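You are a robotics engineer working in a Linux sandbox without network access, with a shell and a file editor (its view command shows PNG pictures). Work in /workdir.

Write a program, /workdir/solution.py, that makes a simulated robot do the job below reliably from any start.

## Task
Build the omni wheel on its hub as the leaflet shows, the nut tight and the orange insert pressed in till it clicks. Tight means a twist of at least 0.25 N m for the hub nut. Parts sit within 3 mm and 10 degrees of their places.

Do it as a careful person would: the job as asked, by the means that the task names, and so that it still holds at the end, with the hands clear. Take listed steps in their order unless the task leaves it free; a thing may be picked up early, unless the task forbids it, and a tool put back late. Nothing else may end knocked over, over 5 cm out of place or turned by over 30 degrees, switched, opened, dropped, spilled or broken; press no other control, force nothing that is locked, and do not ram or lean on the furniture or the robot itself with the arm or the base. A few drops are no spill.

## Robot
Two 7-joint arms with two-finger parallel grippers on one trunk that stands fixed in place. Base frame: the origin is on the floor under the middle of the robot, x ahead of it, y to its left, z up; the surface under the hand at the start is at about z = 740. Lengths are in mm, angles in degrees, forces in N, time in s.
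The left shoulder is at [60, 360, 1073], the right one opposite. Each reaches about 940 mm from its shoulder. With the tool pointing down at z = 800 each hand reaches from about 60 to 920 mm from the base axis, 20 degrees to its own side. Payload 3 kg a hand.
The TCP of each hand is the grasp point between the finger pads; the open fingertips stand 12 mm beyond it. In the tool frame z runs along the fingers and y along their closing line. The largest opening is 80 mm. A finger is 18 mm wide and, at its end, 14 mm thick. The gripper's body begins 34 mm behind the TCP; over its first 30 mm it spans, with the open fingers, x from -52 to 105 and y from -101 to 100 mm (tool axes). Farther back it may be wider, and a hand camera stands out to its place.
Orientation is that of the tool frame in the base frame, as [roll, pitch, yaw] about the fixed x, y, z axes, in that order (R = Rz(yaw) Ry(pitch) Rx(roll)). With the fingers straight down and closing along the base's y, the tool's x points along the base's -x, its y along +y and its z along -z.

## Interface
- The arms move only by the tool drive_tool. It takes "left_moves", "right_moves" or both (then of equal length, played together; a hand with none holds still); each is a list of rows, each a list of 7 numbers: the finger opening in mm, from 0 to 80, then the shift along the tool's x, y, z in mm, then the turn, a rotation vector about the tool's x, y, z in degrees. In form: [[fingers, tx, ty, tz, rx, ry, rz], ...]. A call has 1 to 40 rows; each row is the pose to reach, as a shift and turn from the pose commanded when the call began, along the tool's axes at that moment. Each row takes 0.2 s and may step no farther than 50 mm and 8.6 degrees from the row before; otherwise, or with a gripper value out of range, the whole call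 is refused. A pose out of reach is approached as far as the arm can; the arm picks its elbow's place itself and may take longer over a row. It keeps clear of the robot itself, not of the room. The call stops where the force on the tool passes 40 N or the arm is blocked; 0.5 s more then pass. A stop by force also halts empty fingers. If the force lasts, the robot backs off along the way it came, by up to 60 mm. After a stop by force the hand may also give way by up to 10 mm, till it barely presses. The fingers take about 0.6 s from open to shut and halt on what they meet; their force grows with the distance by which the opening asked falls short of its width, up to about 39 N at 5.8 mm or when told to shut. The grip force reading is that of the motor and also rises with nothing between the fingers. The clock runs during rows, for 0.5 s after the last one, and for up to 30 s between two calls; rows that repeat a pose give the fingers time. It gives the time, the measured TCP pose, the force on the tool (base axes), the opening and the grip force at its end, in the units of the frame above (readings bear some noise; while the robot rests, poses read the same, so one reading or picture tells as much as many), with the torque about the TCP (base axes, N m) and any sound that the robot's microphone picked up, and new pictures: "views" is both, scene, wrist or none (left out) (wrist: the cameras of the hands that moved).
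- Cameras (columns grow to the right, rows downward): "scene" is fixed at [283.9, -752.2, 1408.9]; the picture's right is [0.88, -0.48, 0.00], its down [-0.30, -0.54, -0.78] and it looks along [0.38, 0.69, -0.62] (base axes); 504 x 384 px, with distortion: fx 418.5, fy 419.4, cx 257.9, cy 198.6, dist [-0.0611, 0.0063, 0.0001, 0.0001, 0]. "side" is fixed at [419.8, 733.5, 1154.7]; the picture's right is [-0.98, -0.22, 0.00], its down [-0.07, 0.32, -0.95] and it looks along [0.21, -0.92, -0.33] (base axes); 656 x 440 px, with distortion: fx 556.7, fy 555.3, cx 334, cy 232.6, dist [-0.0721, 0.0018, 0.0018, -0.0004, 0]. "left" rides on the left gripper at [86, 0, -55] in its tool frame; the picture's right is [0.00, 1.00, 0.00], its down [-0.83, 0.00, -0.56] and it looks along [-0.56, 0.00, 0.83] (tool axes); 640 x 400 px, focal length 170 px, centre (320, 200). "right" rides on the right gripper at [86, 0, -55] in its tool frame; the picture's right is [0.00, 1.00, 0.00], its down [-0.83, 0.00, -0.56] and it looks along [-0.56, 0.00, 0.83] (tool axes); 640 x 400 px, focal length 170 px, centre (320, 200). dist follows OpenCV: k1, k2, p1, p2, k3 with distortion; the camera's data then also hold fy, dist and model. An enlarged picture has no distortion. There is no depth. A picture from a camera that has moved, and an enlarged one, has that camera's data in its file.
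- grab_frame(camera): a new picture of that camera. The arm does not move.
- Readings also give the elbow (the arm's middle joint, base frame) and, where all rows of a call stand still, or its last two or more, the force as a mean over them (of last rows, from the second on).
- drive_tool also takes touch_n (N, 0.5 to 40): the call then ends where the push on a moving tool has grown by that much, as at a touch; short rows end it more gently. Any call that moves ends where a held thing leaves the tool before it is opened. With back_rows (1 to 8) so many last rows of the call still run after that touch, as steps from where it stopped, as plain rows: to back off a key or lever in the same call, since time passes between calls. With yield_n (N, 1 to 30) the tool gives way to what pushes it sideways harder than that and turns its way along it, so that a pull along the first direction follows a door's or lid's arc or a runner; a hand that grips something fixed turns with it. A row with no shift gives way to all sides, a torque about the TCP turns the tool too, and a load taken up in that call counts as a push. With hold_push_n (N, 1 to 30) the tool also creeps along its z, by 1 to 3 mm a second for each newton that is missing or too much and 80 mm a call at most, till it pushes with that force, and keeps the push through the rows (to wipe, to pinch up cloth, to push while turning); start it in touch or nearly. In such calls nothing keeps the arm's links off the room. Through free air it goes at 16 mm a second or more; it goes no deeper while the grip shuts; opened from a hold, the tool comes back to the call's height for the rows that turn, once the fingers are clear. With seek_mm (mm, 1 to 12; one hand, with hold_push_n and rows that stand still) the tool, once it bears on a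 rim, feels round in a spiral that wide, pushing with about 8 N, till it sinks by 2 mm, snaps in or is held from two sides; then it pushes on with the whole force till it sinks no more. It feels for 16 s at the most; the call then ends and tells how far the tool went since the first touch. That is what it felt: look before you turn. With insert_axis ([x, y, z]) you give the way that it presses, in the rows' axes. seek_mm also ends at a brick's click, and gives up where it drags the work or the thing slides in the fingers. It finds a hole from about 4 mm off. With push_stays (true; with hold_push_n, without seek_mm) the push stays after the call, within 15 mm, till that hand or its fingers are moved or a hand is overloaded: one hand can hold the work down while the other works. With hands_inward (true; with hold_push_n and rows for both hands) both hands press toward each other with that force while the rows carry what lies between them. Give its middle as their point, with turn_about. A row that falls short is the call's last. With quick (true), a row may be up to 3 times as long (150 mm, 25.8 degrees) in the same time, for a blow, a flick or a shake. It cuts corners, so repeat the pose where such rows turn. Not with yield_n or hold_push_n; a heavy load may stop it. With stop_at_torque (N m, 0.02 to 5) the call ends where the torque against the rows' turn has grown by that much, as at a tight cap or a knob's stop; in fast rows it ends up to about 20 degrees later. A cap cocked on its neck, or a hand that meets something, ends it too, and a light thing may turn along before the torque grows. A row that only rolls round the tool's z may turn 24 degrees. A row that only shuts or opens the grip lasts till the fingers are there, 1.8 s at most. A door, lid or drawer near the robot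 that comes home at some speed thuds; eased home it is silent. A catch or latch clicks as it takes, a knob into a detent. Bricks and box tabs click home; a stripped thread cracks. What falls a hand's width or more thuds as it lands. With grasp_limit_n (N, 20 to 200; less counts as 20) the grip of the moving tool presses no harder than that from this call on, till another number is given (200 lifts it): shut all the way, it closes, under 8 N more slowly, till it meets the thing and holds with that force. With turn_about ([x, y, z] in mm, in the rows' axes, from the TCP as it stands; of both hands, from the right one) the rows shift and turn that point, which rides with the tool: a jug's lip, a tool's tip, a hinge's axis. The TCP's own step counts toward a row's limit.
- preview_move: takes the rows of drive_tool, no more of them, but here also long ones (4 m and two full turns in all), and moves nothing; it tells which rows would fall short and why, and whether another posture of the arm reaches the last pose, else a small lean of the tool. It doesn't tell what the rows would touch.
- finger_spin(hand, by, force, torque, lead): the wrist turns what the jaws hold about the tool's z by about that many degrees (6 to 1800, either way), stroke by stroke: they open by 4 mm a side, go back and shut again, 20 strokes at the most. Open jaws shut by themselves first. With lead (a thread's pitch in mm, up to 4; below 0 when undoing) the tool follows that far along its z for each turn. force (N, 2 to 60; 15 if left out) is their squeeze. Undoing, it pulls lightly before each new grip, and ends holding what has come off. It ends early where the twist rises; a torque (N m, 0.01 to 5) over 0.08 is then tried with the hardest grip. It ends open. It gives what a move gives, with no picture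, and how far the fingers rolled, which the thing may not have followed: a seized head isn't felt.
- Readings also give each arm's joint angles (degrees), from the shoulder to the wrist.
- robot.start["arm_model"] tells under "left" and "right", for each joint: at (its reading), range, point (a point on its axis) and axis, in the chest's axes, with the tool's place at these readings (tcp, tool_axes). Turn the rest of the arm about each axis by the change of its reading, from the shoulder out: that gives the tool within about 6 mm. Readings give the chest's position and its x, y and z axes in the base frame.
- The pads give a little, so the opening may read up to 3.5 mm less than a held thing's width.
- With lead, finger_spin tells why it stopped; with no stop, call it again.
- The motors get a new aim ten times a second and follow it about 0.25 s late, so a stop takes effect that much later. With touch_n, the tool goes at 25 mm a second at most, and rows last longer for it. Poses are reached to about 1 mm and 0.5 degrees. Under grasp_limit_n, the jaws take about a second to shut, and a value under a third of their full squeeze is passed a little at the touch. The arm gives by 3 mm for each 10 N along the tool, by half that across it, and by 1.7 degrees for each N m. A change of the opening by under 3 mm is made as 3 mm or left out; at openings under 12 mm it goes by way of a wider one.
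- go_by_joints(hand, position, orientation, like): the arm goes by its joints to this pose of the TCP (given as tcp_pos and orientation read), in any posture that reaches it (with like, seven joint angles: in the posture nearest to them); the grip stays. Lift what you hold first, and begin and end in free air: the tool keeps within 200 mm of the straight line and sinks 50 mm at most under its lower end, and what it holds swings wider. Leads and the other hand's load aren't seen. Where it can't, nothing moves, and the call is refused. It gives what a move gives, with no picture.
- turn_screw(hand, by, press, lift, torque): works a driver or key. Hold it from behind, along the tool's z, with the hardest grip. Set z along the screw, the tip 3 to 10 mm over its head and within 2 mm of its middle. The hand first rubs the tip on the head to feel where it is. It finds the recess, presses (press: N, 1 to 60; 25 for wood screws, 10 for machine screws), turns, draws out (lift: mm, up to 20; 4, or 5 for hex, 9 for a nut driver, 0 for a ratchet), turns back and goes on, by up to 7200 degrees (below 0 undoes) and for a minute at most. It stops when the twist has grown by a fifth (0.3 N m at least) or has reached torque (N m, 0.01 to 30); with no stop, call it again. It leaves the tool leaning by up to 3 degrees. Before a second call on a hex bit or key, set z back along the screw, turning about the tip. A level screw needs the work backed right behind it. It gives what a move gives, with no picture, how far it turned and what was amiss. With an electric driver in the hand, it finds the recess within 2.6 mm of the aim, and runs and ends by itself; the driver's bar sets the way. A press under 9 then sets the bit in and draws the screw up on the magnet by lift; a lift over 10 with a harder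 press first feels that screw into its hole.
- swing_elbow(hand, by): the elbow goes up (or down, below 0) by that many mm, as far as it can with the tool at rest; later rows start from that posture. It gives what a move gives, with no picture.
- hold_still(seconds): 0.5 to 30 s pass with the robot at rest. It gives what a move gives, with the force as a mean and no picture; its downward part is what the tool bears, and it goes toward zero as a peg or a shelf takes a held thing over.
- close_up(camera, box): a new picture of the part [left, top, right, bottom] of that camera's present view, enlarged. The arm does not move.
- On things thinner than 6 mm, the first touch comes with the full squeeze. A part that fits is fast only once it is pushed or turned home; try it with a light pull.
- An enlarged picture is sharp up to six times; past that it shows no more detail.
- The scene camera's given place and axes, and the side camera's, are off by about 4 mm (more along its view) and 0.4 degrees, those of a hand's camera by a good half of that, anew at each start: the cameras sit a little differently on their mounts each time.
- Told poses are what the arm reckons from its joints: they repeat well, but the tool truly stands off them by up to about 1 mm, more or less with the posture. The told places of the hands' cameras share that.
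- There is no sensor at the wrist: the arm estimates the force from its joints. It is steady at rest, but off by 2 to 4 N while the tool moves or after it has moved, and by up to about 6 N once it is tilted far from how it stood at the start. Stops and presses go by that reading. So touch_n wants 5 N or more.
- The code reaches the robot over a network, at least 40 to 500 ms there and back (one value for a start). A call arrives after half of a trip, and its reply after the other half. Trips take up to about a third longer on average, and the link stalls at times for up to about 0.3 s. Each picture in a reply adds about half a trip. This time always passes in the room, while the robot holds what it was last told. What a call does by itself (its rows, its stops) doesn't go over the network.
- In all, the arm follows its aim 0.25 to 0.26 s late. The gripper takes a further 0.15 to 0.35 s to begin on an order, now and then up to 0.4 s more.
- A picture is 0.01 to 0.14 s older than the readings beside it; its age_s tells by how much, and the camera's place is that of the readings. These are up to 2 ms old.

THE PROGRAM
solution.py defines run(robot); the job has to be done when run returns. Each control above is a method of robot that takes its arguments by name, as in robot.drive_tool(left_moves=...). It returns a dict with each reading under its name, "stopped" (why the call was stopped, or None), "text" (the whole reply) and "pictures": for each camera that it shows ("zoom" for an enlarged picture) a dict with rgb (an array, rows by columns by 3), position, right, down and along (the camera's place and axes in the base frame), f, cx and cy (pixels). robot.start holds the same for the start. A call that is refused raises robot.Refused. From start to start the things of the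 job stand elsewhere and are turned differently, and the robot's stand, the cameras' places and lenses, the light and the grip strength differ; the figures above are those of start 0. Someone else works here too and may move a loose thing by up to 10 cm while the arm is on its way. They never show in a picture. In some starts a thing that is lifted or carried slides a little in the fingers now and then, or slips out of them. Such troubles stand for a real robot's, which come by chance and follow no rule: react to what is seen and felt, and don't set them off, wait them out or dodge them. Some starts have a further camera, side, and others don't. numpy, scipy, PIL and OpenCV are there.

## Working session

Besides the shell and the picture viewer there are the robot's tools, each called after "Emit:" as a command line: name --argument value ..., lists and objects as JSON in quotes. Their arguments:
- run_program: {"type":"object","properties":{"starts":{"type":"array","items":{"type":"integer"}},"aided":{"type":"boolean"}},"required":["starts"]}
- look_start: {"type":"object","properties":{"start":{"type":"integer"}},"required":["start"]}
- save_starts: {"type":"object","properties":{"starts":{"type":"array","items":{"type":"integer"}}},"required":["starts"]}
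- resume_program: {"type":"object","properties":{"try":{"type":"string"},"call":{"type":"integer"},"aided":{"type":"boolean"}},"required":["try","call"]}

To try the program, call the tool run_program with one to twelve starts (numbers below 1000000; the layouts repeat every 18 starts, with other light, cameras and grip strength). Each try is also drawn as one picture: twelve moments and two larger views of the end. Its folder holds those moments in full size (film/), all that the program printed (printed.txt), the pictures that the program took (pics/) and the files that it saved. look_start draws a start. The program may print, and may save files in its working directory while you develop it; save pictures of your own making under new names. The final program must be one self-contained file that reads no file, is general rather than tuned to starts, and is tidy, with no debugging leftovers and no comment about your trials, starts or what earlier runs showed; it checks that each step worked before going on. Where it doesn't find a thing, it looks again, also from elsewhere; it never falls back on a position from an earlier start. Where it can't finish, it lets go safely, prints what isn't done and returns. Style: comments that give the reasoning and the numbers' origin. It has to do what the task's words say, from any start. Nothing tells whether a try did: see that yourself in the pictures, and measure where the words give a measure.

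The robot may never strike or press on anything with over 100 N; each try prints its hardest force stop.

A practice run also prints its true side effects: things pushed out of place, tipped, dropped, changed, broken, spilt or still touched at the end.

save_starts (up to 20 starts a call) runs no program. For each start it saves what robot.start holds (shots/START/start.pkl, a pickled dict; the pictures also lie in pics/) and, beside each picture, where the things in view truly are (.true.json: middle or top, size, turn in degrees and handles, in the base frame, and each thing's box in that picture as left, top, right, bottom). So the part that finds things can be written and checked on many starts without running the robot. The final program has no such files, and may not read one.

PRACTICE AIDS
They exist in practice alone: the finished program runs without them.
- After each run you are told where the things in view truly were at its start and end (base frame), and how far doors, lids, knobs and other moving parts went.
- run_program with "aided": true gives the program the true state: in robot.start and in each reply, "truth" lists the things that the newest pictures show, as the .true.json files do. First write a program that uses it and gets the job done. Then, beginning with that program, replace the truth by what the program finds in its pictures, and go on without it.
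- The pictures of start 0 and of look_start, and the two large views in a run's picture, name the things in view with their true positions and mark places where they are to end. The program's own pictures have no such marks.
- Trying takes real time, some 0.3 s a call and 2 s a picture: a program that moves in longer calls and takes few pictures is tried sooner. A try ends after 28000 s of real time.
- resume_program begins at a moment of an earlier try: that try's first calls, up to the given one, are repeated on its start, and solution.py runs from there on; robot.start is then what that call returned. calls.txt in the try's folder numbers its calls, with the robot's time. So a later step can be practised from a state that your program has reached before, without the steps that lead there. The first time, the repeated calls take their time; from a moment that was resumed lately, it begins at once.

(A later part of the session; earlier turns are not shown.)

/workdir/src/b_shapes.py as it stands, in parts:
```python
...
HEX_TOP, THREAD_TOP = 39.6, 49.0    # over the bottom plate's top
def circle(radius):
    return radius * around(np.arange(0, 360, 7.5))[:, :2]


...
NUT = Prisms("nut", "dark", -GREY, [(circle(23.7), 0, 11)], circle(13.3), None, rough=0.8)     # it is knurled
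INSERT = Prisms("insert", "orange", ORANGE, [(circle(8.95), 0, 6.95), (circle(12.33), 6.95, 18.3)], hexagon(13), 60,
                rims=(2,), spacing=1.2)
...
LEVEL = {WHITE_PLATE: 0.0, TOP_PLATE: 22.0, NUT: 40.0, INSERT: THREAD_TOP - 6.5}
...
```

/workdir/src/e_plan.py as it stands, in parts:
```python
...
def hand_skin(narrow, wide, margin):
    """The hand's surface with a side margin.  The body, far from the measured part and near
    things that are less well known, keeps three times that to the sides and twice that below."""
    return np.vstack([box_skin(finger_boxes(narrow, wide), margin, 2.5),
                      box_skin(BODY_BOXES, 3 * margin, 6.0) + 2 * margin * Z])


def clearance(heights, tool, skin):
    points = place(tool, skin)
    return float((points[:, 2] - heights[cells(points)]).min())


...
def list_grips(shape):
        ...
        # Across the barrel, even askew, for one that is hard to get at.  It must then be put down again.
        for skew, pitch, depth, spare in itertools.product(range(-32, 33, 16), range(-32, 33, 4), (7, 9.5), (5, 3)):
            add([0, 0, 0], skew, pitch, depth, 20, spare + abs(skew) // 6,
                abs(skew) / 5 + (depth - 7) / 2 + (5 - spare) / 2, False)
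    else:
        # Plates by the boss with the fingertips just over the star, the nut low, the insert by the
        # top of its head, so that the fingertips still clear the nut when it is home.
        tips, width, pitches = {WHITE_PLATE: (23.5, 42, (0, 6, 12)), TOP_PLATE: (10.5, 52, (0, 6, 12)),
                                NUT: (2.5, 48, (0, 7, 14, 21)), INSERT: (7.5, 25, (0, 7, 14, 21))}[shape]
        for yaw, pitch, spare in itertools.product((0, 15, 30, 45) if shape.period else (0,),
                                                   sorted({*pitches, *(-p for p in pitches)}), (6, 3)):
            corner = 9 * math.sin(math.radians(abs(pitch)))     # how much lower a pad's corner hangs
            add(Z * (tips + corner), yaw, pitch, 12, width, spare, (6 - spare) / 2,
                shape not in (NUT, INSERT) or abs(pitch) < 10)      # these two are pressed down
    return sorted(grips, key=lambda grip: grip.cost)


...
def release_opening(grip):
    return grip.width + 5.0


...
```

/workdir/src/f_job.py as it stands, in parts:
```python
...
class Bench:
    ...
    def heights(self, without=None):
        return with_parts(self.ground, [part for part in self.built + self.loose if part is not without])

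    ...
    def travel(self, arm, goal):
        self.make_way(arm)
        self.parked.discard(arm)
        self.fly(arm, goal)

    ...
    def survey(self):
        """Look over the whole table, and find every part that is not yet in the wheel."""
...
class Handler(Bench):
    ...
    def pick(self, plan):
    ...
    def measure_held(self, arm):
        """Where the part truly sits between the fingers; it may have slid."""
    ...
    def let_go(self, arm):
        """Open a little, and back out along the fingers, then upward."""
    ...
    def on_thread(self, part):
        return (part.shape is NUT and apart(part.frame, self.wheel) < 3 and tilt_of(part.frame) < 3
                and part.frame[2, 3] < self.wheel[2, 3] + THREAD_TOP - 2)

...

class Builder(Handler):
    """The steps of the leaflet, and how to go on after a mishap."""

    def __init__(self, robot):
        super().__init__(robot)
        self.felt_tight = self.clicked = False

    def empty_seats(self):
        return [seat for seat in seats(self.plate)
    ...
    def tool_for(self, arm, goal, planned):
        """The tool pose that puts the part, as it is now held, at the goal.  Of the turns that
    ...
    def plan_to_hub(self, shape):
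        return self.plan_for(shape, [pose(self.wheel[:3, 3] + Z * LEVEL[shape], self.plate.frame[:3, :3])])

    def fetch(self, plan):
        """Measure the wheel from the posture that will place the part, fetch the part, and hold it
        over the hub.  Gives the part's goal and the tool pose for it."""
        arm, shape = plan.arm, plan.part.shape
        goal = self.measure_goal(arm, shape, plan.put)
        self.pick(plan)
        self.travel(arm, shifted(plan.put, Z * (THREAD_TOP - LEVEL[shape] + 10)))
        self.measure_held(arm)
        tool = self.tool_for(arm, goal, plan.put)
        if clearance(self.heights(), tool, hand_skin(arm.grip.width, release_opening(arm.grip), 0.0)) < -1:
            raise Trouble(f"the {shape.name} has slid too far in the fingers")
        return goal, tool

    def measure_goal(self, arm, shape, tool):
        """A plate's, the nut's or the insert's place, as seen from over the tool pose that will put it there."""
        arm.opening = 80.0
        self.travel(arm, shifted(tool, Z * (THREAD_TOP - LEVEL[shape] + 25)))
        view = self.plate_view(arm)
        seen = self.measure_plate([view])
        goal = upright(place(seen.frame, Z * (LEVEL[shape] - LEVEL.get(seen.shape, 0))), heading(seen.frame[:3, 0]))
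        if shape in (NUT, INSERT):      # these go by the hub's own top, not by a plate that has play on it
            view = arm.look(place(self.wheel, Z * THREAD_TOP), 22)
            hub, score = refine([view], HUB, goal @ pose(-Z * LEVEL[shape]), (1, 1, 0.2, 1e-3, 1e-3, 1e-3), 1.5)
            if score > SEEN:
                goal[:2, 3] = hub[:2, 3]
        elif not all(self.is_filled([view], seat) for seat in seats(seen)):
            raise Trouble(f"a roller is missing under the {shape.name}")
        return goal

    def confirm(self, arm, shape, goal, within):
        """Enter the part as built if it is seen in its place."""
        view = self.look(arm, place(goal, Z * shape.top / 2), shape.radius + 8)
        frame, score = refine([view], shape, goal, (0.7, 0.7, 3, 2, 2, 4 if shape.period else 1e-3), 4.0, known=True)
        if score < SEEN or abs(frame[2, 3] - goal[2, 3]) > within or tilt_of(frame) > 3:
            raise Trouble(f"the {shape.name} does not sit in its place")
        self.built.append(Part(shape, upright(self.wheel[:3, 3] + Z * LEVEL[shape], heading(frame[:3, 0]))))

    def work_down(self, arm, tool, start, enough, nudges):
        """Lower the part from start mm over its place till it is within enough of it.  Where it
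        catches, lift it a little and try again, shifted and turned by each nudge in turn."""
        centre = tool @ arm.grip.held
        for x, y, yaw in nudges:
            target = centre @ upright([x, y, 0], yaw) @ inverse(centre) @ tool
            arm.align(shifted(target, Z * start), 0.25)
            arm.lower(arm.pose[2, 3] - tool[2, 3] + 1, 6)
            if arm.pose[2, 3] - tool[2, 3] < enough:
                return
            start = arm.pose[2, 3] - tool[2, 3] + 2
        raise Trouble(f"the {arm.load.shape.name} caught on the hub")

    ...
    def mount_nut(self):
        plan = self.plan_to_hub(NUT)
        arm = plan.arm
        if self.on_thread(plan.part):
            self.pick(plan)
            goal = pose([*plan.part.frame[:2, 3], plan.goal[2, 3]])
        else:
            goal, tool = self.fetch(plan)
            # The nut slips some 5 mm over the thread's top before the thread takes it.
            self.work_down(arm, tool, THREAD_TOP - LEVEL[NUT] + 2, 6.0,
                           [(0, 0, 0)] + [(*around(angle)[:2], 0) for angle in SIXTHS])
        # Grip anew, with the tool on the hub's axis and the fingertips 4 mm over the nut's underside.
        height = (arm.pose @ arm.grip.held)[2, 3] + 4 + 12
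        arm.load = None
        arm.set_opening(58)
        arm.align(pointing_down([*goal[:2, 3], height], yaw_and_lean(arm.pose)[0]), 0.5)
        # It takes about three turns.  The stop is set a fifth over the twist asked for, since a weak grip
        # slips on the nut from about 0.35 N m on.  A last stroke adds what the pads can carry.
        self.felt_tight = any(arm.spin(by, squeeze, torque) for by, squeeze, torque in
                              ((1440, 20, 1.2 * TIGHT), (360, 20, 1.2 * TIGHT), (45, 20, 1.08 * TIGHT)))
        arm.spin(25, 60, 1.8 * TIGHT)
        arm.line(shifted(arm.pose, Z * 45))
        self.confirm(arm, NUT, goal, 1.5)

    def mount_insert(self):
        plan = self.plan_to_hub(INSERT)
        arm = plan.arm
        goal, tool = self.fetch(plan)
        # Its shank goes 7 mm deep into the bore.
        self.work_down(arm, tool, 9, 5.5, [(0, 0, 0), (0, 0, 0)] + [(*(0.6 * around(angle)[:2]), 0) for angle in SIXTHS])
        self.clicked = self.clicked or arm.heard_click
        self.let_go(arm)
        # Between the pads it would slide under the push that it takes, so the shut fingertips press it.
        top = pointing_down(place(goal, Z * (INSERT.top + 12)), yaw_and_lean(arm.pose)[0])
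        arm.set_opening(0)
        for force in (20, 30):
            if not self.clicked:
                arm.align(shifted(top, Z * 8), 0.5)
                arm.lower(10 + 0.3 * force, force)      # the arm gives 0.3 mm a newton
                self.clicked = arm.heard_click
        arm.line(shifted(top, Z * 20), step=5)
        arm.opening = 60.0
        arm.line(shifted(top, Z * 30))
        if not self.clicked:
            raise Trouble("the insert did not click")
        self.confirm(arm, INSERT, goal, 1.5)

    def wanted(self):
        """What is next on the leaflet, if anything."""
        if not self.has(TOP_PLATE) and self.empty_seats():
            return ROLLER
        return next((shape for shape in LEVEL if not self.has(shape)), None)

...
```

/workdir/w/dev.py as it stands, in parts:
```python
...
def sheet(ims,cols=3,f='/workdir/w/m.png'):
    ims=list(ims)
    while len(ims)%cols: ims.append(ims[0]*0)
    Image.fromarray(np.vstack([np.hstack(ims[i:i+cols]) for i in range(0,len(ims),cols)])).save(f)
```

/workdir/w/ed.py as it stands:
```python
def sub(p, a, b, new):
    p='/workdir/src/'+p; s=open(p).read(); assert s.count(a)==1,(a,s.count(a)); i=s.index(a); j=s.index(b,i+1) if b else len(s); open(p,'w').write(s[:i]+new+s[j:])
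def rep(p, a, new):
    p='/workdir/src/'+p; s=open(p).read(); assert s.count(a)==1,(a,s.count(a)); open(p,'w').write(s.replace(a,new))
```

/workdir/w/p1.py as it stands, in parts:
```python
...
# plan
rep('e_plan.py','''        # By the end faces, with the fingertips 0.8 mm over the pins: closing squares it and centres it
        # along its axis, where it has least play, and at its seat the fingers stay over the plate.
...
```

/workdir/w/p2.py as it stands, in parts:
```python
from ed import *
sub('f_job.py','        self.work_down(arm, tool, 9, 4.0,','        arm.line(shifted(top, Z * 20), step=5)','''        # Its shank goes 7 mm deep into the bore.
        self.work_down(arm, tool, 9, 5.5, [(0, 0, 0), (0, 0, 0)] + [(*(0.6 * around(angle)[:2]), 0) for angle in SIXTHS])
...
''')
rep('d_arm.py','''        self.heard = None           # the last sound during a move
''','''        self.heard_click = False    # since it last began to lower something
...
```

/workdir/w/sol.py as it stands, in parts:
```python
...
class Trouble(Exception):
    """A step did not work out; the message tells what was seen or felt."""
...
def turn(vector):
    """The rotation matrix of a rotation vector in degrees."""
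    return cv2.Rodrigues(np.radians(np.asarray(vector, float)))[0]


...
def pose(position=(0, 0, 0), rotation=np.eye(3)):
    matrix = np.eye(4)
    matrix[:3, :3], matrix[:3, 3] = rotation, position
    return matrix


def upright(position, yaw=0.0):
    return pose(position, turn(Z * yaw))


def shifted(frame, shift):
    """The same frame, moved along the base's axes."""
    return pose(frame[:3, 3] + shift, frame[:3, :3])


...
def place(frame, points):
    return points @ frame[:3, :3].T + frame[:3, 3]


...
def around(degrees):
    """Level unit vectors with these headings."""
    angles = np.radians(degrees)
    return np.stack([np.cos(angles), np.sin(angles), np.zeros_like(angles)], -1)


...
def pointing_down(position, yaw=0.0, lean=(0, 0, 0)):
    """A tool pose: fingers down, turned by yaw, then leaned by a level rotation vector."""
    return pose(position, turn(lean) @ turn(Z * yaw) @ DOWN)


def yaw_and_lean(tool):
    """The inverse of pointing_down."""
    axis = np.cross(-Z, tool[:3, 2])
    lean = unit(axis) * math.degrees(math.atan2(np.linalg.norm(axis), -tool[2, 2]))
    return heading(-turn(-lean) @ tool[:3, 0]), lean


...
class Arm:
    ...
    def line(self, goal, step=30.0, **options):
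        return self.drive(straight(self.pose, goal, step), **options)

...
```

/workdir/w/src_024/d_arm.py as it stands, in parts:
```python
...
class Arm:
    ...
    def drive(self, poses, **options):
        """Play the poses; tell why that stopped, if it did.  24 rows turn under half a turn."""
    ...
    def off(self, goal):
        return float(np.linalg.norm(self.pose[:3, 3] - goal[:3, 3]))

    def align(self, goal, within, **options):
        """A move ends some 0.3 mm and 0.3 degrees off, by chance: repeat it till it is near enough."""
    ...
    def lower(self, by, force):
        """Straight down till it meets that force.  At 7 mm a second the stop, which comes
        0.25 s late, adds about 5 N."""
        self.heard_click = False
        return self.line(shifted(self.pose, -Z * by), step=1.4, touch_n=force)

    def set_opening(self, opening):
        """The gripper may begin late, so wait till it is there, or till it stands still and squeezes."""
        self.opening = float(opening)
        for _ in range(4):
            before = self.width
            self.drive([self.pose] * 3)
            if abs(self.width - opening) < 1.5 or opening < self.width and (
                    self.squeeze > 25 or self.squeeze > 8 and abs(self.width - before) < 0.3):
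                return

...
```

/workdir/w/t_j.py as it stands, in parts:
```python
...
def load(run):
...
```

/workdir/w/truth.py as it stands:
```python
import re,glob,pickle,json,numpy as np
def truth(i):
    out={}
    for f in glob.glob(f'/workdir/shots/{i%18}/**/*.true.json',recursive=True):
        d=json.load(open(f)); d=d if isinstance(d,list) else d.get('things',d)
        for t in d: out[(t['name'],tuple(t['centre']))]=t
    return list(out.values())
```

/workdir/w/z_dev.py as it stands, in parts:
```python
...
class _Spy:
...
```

Emit:
run_program --starts '[6,9,11]'

```text
start 6: the program ran to its end; ended at 359 s after 330 calls; force stops 0; side effects: om insert is still touched; picture: runs/028_start6/film.png
truly, at the start (base frame, mm): white middle plate middle [794.0, 227.0, 755.0], turned -89.0 degrees; blue top plate middle [765.0, -203.0, 749.0], turned -122.0 degrees; red roller middle [431.0, 55.0, 750.0], turned 10.0 degrees; red roller middle [798.0, -73.0, 750.0], turned 98.0 degrees; red roller middle [454.0, -45.0, 750.0], turned 68.0 degrees; red roller middle [645.0, 325.0, 750.0], turned -85.0 degrees; red roller middle [412.0, 155.0, 750.0], turned 12.0 degrees; red roller middle [701.0, 222.0, 750.0], turned 168.0 degrees; red roller middle [523.0, -50.0, 750.0], turned -179.0 degrees; red roller middle [644.0, -263.0, 750.0], turned 114.0 degrees; red roller middle [580.0, -6.0, 750.0], turned 21.0 degrees; red roller middle [638.0, -321.0, 750.0], turned 73.0 degrees; red roller middle [482.0, 93.0, 750.0], turned 174.0 degrees; red roller middle [482.0, -139.0, 750.0], turned 29.0 degrees; hub nut middle [596.0, 66.0, 745.0], turned -117.0 degrees; orange hub insert middle [480.0, 188.0, 749.0], turned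 -9.0 degrees
truly, at the end (base frame, mm): white middle plate middle [794.0, 227.0, 755.0], turned -89.0 degrees; blue top plate middle [765.0, -203.0, 749.0], turned -122.0 degrees; red roller middle [431.0, 55.0, 750.0], turned 10.0 degrees; red roller middle [798.0, -73.0, 750.0], turned 98.0 degrees; red roller middle [454.0, -45.0, 750.0], turned 68.0 degrees; red roller middle [645.0, 325.0, 750.0], turned -85.0 degrees; red roller middle [412.0, 155.0, 750.0], turned 12.0 degrees; red roller middle [701.0, 222.0, 750.0], turned 168.0 degrees; red roller middle [523.0, -50.0, 750.0], turned -179.0 degrees; red roller middle [644.0, -263.0, 750.0], turned 114.0 degrees; red roller middle [580.0, -6.0, 750.0], turned 21.0 degrees; red roller middle [638.0, -321.0, 750.0], turned 73.0 degrees; red roller middle [482.0, 93.0, 750.0], turned 174.0 degrees; red roller middle [482.0, -139.0, 750.0], turned 29.0 degrees; hub nut middle [596.0, 66.0, 745.0], turned -117.0 degrees; orange hub insert middle [690.0, 10.0, 834.0], turned -31.0 degrees

start 9: the program ran to its end; ended at 409 s after 375 calls; force stops 0; side effects: om insert is still touched; picture: runs/028_start9/film.png
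truly, at the start (base frame, mm): white middle plate middle [778.0, 190.0, 755.0], turned -14.0 degrees; blue top plate middle [788.0, -276.0, 749.0], turned -180.0 degrees; red roller middle [460.0, 50.0, 750.0], turned -125.0 degrees; red roller middle [531.0, 247.0, 750.0], turned -158.0 degrees; red roller middle [457.0, 141.0, 750.0], turned -162.0 degrees; red roller middle [517.0, -39.0, 750.0], turned -61.0 degrees; red roller middle [564.0, 340.0, 750.0], turned -43.0 degrees; red roller middle [715.0, 299.0, 750.0], turned 87.0 degrees; red roller middle [661.0, -261.0, 750.0], turned 137.0 degrees; red roller middle [624.0, -325.0, 750.0], turned -85.0 degrees; red roller middle [514.0, -145.0, 750.0], turned -158.0 degrees; red roller middle [534.0, 123.0, 750.0], turned -113.0 degrees; red roller middle [478.0, -231.0, 750.0], turned 141.0 degrees; red roller middle [585.0, -32.0, 750.0], turned -29.0 degrees; hub nut middle [554.0, 50.0, 745.0], turned 151.0 degrees; orange hub insert middle [827.0, -27.0, 749.0], turned 99.0 degrees
truly, at the end (base frame, mm): white middle plate middle [778.0, 190.0, 755.0], turned -14.0 degrees; blue top plate middle [788.0, -276.0, 749.0], turned -180.0 degrees; red roller middle [460.0, 50.0, 750.0], turned -125.0 degrees; red roller middle [531.0, 247.0, 750.0], turned -158.0 degrees; red roller middle [457.0, 141.0, 750.0], turned -162.0 degrees; red roller middle [517.0, -39.0, 750.0], turned -61.0 degrees; red roller middle [564.0, 340.0, 750.0], turned -43.0 degrees; red roller middle [715.0, 299.0, 750.0], turned 87.0 degrees; red roller middle [661.0, -261.0, 750.0], turned 137.0 degrees; red roller middle [624.0, -325.0, 750.0], turned -85.0 degrees; red roller middle [514.0, -145.0, 750.0], turned -158.0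 degrees; red roller middle [534.0, 123.0, 750.0], turned -113.0 degrees; red roller middle [478.0, -231.0, 750.0], turned 141.0 degrees; red roller middle [585.0, -32.0, 750.0], turned -29.0 degrees; hub nut middle [554.0, 50.0, 745.0], turned 151.0 degrees; orange hub insert middle [689.0, 11.0, 832.0], turned 91.0 degrees

start 11: the program ran to its end; ended at 430 s after 362 calls; force stops 0; side effects: om insert is still touched; picture: runs/028_start11/film.png
truly, at the start (base frame, mm): white middle plate middle [753.0, 151.0, 755.0], turned -87.0 degrees; blue top plate middle [756.0, -227.0, 749.0], turned 4.0 degrees; red roller middle [761.0, 254.0, 750.0], turned -63.0 degrees; red roller middle [813.0, 29.0, 750.0], turned 133.0 degrees; red roller middle [793.0, -37.0, 750.0], turned 66.0 degrees; red roller middle [505.0, 145.0, 750.0], turned -64.0 degrees; red roller middle [553.0, -47.0, 750.0], turned -17.0 degrees; red roller middle [654.0, 313.0, 750.0], turned -107.0 degrees; red roller middle [419.0, -98.0, 750.0], turned -12.0 degrees; red roller middle [504.0, -248.0, 750.0], turned -33.0 degrees; red roller middle [461.0, -48.0, 750.0], turned 7.0 degrees; red roller middle [606.0, -189.0, 758.0], turned -62.0 degrees; red roller middle [514.0, -133.0, 750.0], turned 131.0 degrees; red roller middle [731.0, -334.0, 750.0], turned 54.0 degrees; hub nut middle [523.0, 57.0, 745.0], turned -33.0 degrees; orange hub insert middle [712.0, -93.0, 749.0], turned -90.0 degrees
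truly, at the end (base frame, mm): white middle plate middle [753.0, 151.0, 755.0], turned -87.0 degrees; blue top plate middle [756.0, -227.0, 749.0], turned 4.0 degrees; red roller middle [761.0, 254.0, 750.0], turned -63.0 degrees; red roller middle [813.0, 29.0, 750.0], turned 133.0 degrees; red roller middle [793.0, -37.0, 750.0], turned 66.0 degrees; red roller middle [505.0, 145.0, 750.0], turned -64.0 degrees; red roller middle [553.0, -47.0, 750.0], turned -17.0 degrees; red roller middle [654.0, 313.0, 750.0], turned -107.0 degrees; red roller middle [419.0, -98.0, 750.0], turned -12.0 degrees; red roller middle [504.0, -248.0, 750.0], turned -33.0 degrees; red roller middle [461.0, -48.0, 750.0], turned 7.0 degrees; red roller middle [606.0, -189.0, 758.0], turned -62.0 degrees; red roller middle [514.0, -133.0, 750.0], turned 131.0 degrees; red roller middle [731.0, -334.0, 750.0], turned 54.0 degrees; hub nut middle [523.0, 57.0, 745.0], turned -33.0 degrees; orange hub insert middle [691.0, 10.0, 833.0], turned -88.0 degrees
```

```bash
cd /workdir/w && cat > t_pr.py <<'E'
from dev import *
import matplotlib; matplotlib.use('Agg'); import matplotlib.pyplot as plt
runs=sys.argv[1:]
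fig,ax=plt.subplots(2,len(runs),figsize=(5.5*len(runs),11))
for i,r in enumerate(runs):
    O=pickle.load(open(f'/workdir/runs/{r}/probes.pkl','rb'))
    for j,key in enumerate(('h','goal')):
        rel=np.array([(o['f'][:3,3]-o[key][:3,3])[:2] for o in O]); z=np.array([o['f'][2,3]-o['goal'][2,3]+o['p1'][2,3]-o['p0'][2,3] for o in O]); st=np.array([o['st'] for o in O])
        s=ax[j,i].scatter(*rel.T,c=z,vmin=2,vmax=7.5,cmap='jet',s=90); ax[j,i].scatter(*rel[~st].T,marker='x',c='w'); ax[j,i].set_title(r+key); ax[j,i].grid(); ax[j,i].axis([-1.5,1.5,-1.5,1.5])
        ax[j,i].arrow(0,0,*(O[0]['p0'][:2,0]))
plt.colorbar(s); plt.tight_layout(); plt.savefig('m.png',dpi=90)
E
python t_pr.py 028_start6 028_start9 028_start11 2>&1 | tail -1; grep PROBE ../runs/028_start9/log.txt | head -24 | cut -c14-
```

```text
ModuleNotFoundError: No module named 'matplotlib'
 PROBE 0 rel [0.23 0.18] goalrel [0.16 0.4  8.92] moved [ 0.2 -0.5 -6.3] False 0.86 0.6 0.3
 PROBE 1 rel [-0.47  0.63] goalrel [-0.17  0.88  8.51] moved [ 0.3 -0.7 -6.5] False 0.85 0.63 0.4
 PROBE 2 rel [-0.53 -0.26] goalrel [-0.58  0.09  7.69] moved [ 1.   0.1 -1.6] True 0.88 0.6 0.2
 PROBE 3 rel [ 0.26 -0.63] goalrel [ 0.14 -0.66  9.09] moved [ 0.   0.2 -2.9] True 0.87 0.58 0.2
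 PROBE 4 rel [-0.12 -0.28] goalrel [-0.15 -0.32  8.15] moved [ 0.2  0.  -5.2] False 0.9 0.6 0.3
 PROBE 5 rel [ 0.4  -0.37] goalrel [ 0.38 -0.35  9.13] moved [ 0.   0.  -6.4] False 0.87 0.59 0.1
 PROBE 6 rel [-0.58  0.08] goalrel [-0.45 -0.1   7.88] moved [ 0.9 -0.2 -1.9] True 0.87 0.61 0.1
 PROBE 7 rel [-0.28  0.44] goalrel [-0.06  0.51  8.95] moved [ 0.   0.  -2.1] True 0.88 0.63 0.2
 PROBE 8 rel [-1.06 -0.76] goalrel [-1.19 -0.45  8.28] moved [ 0.1 -0.2 -1.2] True 0.89 0.61 0.5
 PROBE 9 rel [0.67 0.43] goalrel [0.42 0.5  8.77] moved [ 0.4  0.2 -2.4] True 0.89 0.58 0.3
 PROBE 10 rel [ 1.1  -0.61] goalrel [ 0.94 -0.36  7.71] moved [ 0.1  0.1 -1.2] True 0.88 0.55 0.3
 PROBE 11 rel [0.51 0.13] goalrel [0.68 0.32 9.06] moved [ 0.   0.2 -2.9] True 0.86 0.6 0.5
 PROBE 12 rel [-0.59 -0.73] goalrel [-0.74 -0.75  8.89] moved [ 0.1  0.3 -1.9] True 0.86 0.61 0.4
 PROBE 13 rel [ 0.61 -0.45] goalrel [ 0.75 -0.31  8.05] moved [-0.1  0.5 -5.8] False 0.87 0.55 0.2
 PROBE 14 rel [-0.4  -0.56] goalrel [-0.37 -0.32  8.39] moved [ 0.5  0.2 -1.9] True 0.88 0.59 0.2
 PROBE 15 rel [-0.03  0.02] goalrel [0.14 0.19 8.97] moved [ 0.3 -0.4 -6.9] False 0.87 0.62 0.4
 PROBE 16 rel [-0.08  0.29] goalrel [-0.16  0.42  8.45] moved [ 0.4  0.  -2.3] True 0.87 0.6 0.1
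 PROBE 17 rel [-0.17  0.43] goalrel [-0.27  0.61  8.34] moved [ 0.4 -0.2 -2.1] True 0.88 0.61 0.0
 PROBE 18 rel [ 0.54 -0.37] goalrel [ 0.26 -0.3   8.35] moved [ 0.3  0.2 -2. ] True 0.87 0.61 0.1
 PROBE 19 rel [ 0.04 -0.47] goalrel [-0.05 -0.37  8.26] moved [ 0.3  0.4 -5.7] False 0.87 0.58 0.1
 PROBE 20 rel [ 0.29 -0.27] goalrel [ 0.33 -0.39  8.47] moved [ 0.4 -0.1 -6. ] False 0.89 0.59 0.1
 PROBE 21 rel [-0.47  0.65] goalrel [-0.67  0.75  8.16] moved [-0.2 -0.6 -1.2] True 0.87 0.64 0.0
 PROBE 22 rel [-0.26  0.08] goalrel [-0.23 -0.18  8.4 ] moved [ 0.2 -0.5 -2.3] True 0.89 0.61 0.4
 PROBE 23 rel [0.55 0.84] goalrel [0.5  0.9  8.62] moved [ 0.1 -0.1 -1.3] True 0.86 0.61 0.2
```

View /workdir/w/m.png

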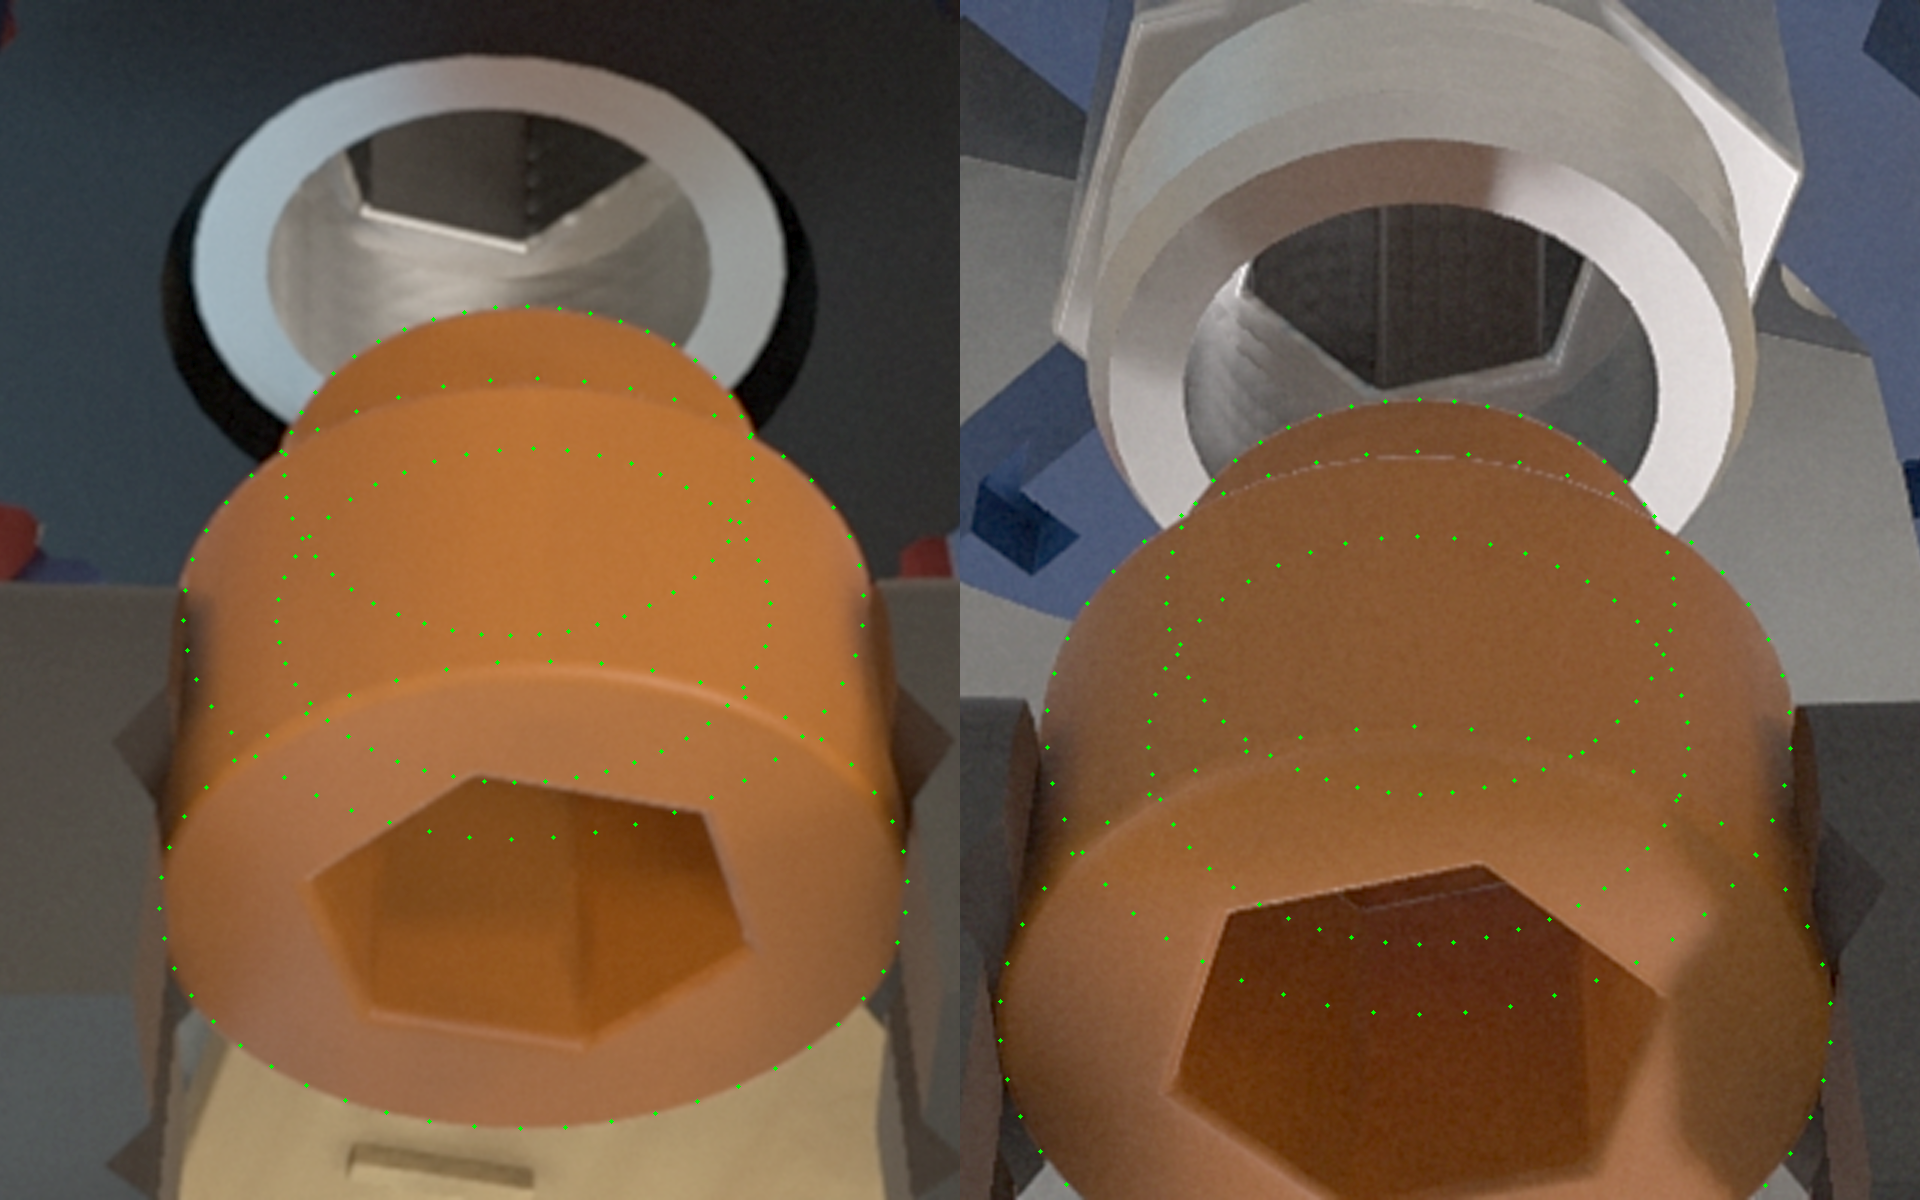

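```bash
cd /workdir/w && cat > t_pr.py <<'E'
from dev import *
runs=sys.argv[1:]; ims=[]
for key in ('h','goal'):
  for r in runs:
    O=pickle.load(open(f'/workdir/runs/{r}/probes.pkl','rb')); im=np.full((400,400,3),255,np.uint8)
    c=lambda p:(int(200+p[0]*130),int(200-p[1]*130))
    for k in(.5,1): cv2.circle(im,c((0,0)),int(k*130),(200,200,200))
    cv2.line(im,c((0,0)),c(O[0]['p0'][:2,0]),(0,0,0))
    ok=[]
    for o in O:
        rel=(o['f'][:3,3]-o[key][:3,3])[:2]; z=o['f'][2,3]-o['goal'][2,3]+o['p1'][2,3]-o['p0'][2,3]
        cv2.circle(im,c(rel),6,(0,170,0) if z<4.5 else (255,0,0) if z>5.8 else (255,170,0),-1)
        if z<4.5: ok.append(rel)
    cv2.putText(im,f"{r} {key} {len(ok)} {np.mean(ok,0)}",(5,15),0,.45,(0,0,0)); ims.append(im)
sheet(ims,len(runs))
E
python t_pr.py 028_start6 028_start9 028_start11
```

```text
(no output)
```

View /workdir/w/m.png

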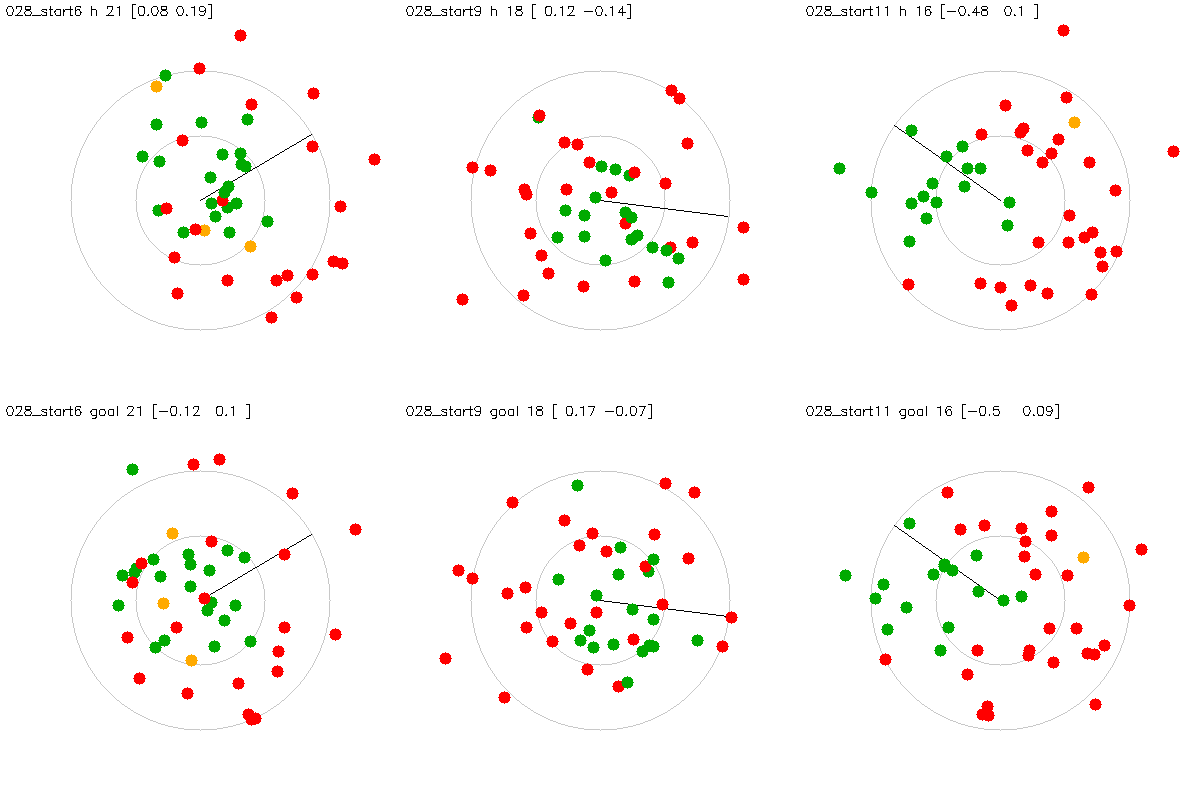

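```bash
cd /workdir && PYTHONPATH=w python - <<'E'
from ed import *
rep('e_plan.py','INSERT: (7.5, 25,','INSERT: (9.5, 25,')
rep('d_arm.py','''    def set_opening(self, opening):''','''    def press(self, force):
        """Push along the fingers for 2.4 s.  Unlike plain rows, this keeps the arm from skating outward."""
        self.drive([self.pose] * 12, hold_push_n=force)

    def set_opening(self, opening):''')
sub('f_job.py','    def fetch(self, plan):','    def measure_goal','''    def fetch(self, plan):
        """Measure the wheel from the posture that will place the part, fetch the part, and hold it
        over the hub.  Gives the part's goal."""
        arm, shape = plan.arm, plan.part.shape
        goal = self.measure_goal(arm, shape, plan.put)
        self.pick(plan)
        self.travel(arm, shifted(plan.put, Z * (THREAD_TOP - LEVEL[shape] + 10)))
        self.measure_held(arm)
        tool = self.tool_for(arm, goal, plan.put)
        if clearance(self.heights(), tool, hand_skin(arm.grip.width, release_opening(arm.grip), 0.0)) < -1.5:
            raise Trouble(f"the {shape.name} has slid too far in the fingers")
        return goal

''')
sub('f_job.py','    def work_down(','        # Grip anew','''    def work_down(self, plan, goal, enough, nudges):
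        """Lower the held part over the hub till it is within enough mm of its goal.  Where it
        catches, lift it a little and try again, shifted and turned by each nudge in turn."""
        arm, shape = plan.arm, plan.part.shape
        short = THREAD_TOP - LEVEL[shape]
        for x, y, yaw in nudges:
            tool = self.tool_for(arm, goal @ upright([x, y, 0], yaw), plan.put)
            arm.align(shifted(tool, Z * (short + 2)), 0.25)
            arm.lower(arm.pose[2, 3] - tool[2, 3] + 1, 6)
            self.measure_held(arm)      # the touch may have moved it between the pads
            short = (arm.pose @ arm.grip.held)[2, 3] - goal[2, 3]
            if short < enough:
                return
            arm.line(shifted(arm.pose, Z * 2))
        raise Trouble(f"the {shape.name} caught on the hub")

    def mount_plate(self, shape):
        plan = self.plan_to_hub(shape)
        arm, goal = plan.arm, self.fetch(plan)
        # It has 0.4 mm of play on the hexagon, and its gaps must pass all six rollers' ends.
        self.work_down(plan, goal, 2.0, ring(0, 2) + [(0, 0, yaw) for yaw in (0.6, -0.6, 1.2, -1.2)] + ring(0.6, 6))
        self.let_go(arm)
        arm.line(shifted(arm.pose, Z * 25))
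        self.confirm(arm, shape, goal, 2.0)

    def mount_nut(self):
        plan = self.plan_to_hub(NUT)
        arm = plan.arm
        if self.on_thread(plan.part):
            self.pick(plan)
            goal = pose([*plan.part.frame[:2, 3], plan.goal[2, 3]])
        else:
            goal = self.fetch(plan)
            # From 9 mm over its place, the nut slips some 5 mm down before the thread takes it.
            self.work_down(plan, goal, 6.5, ring(0, 2) + ring(1, 6))
''')
sub('f_job.py','    def mount_insert(self):','    def wanted','''    def mount_insert(self):
        plan = self.plan_to_hub(INSERT)
        arm, goal = plan.arm, self.fetch(plan)
        # The bore has a sharp rim, and takes the shank from 0.5 mm off.  Let go on the rim, 6.5 mm up,
        # the insert would topple; from half way in, it slides on to its catch.
        self.work_down(plan, goal, 3.5, ring(0, 3) + ring(0.5, 6) + ring(1, 8))
        self.clicked = self.clicked or arm.heard_click
        self.let_go(arm)
        # Between the pads it would slide and swing under the 20 N that it takes, so the shut fingertips press it.
        top = pointing_down(place(goal, Z * (INSERT.top + 12)), yaw_and_lean(arm.pose)[0])
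        arm.set_opening(0)
        for force in (25, 30, 30):
            if not self.clicked:
                arm.align(shifted(top, Z * 6), 0.5)
                arm.lower(8, 5)
                arm.press(force)
                self.clicked = arm.heard_click
        arm.line(shifted(top, Z * 20), step=5)
        arm.opening = 60.0
        arm.line(shifted(top, Z * 30))
        if not self.clicked:
            raise Trouble("the insert did not click")
        self.confirm(arm, INSERT, goal, 2.0)

''')
rep('f_job.py','''class Builder(Handler):''','''def ring(radius, count):
    """Nudges (x, y, yaw) all round."""
    return [(x, y, 0) for x, y, _ in radius * around(np.arange(count) * 360 / count)]


class Builder(Handler):''')
E
cat > w/x_ins5.py <<'E'

def run(robot):
    robot = _Spy(robot)
    b = Builder(robot)
    b.survey()
    b.mount_insert()
    print(b.clicked)
E
./build.sh dev w/x_ins5.py
```

```text
1717 solution.py
```

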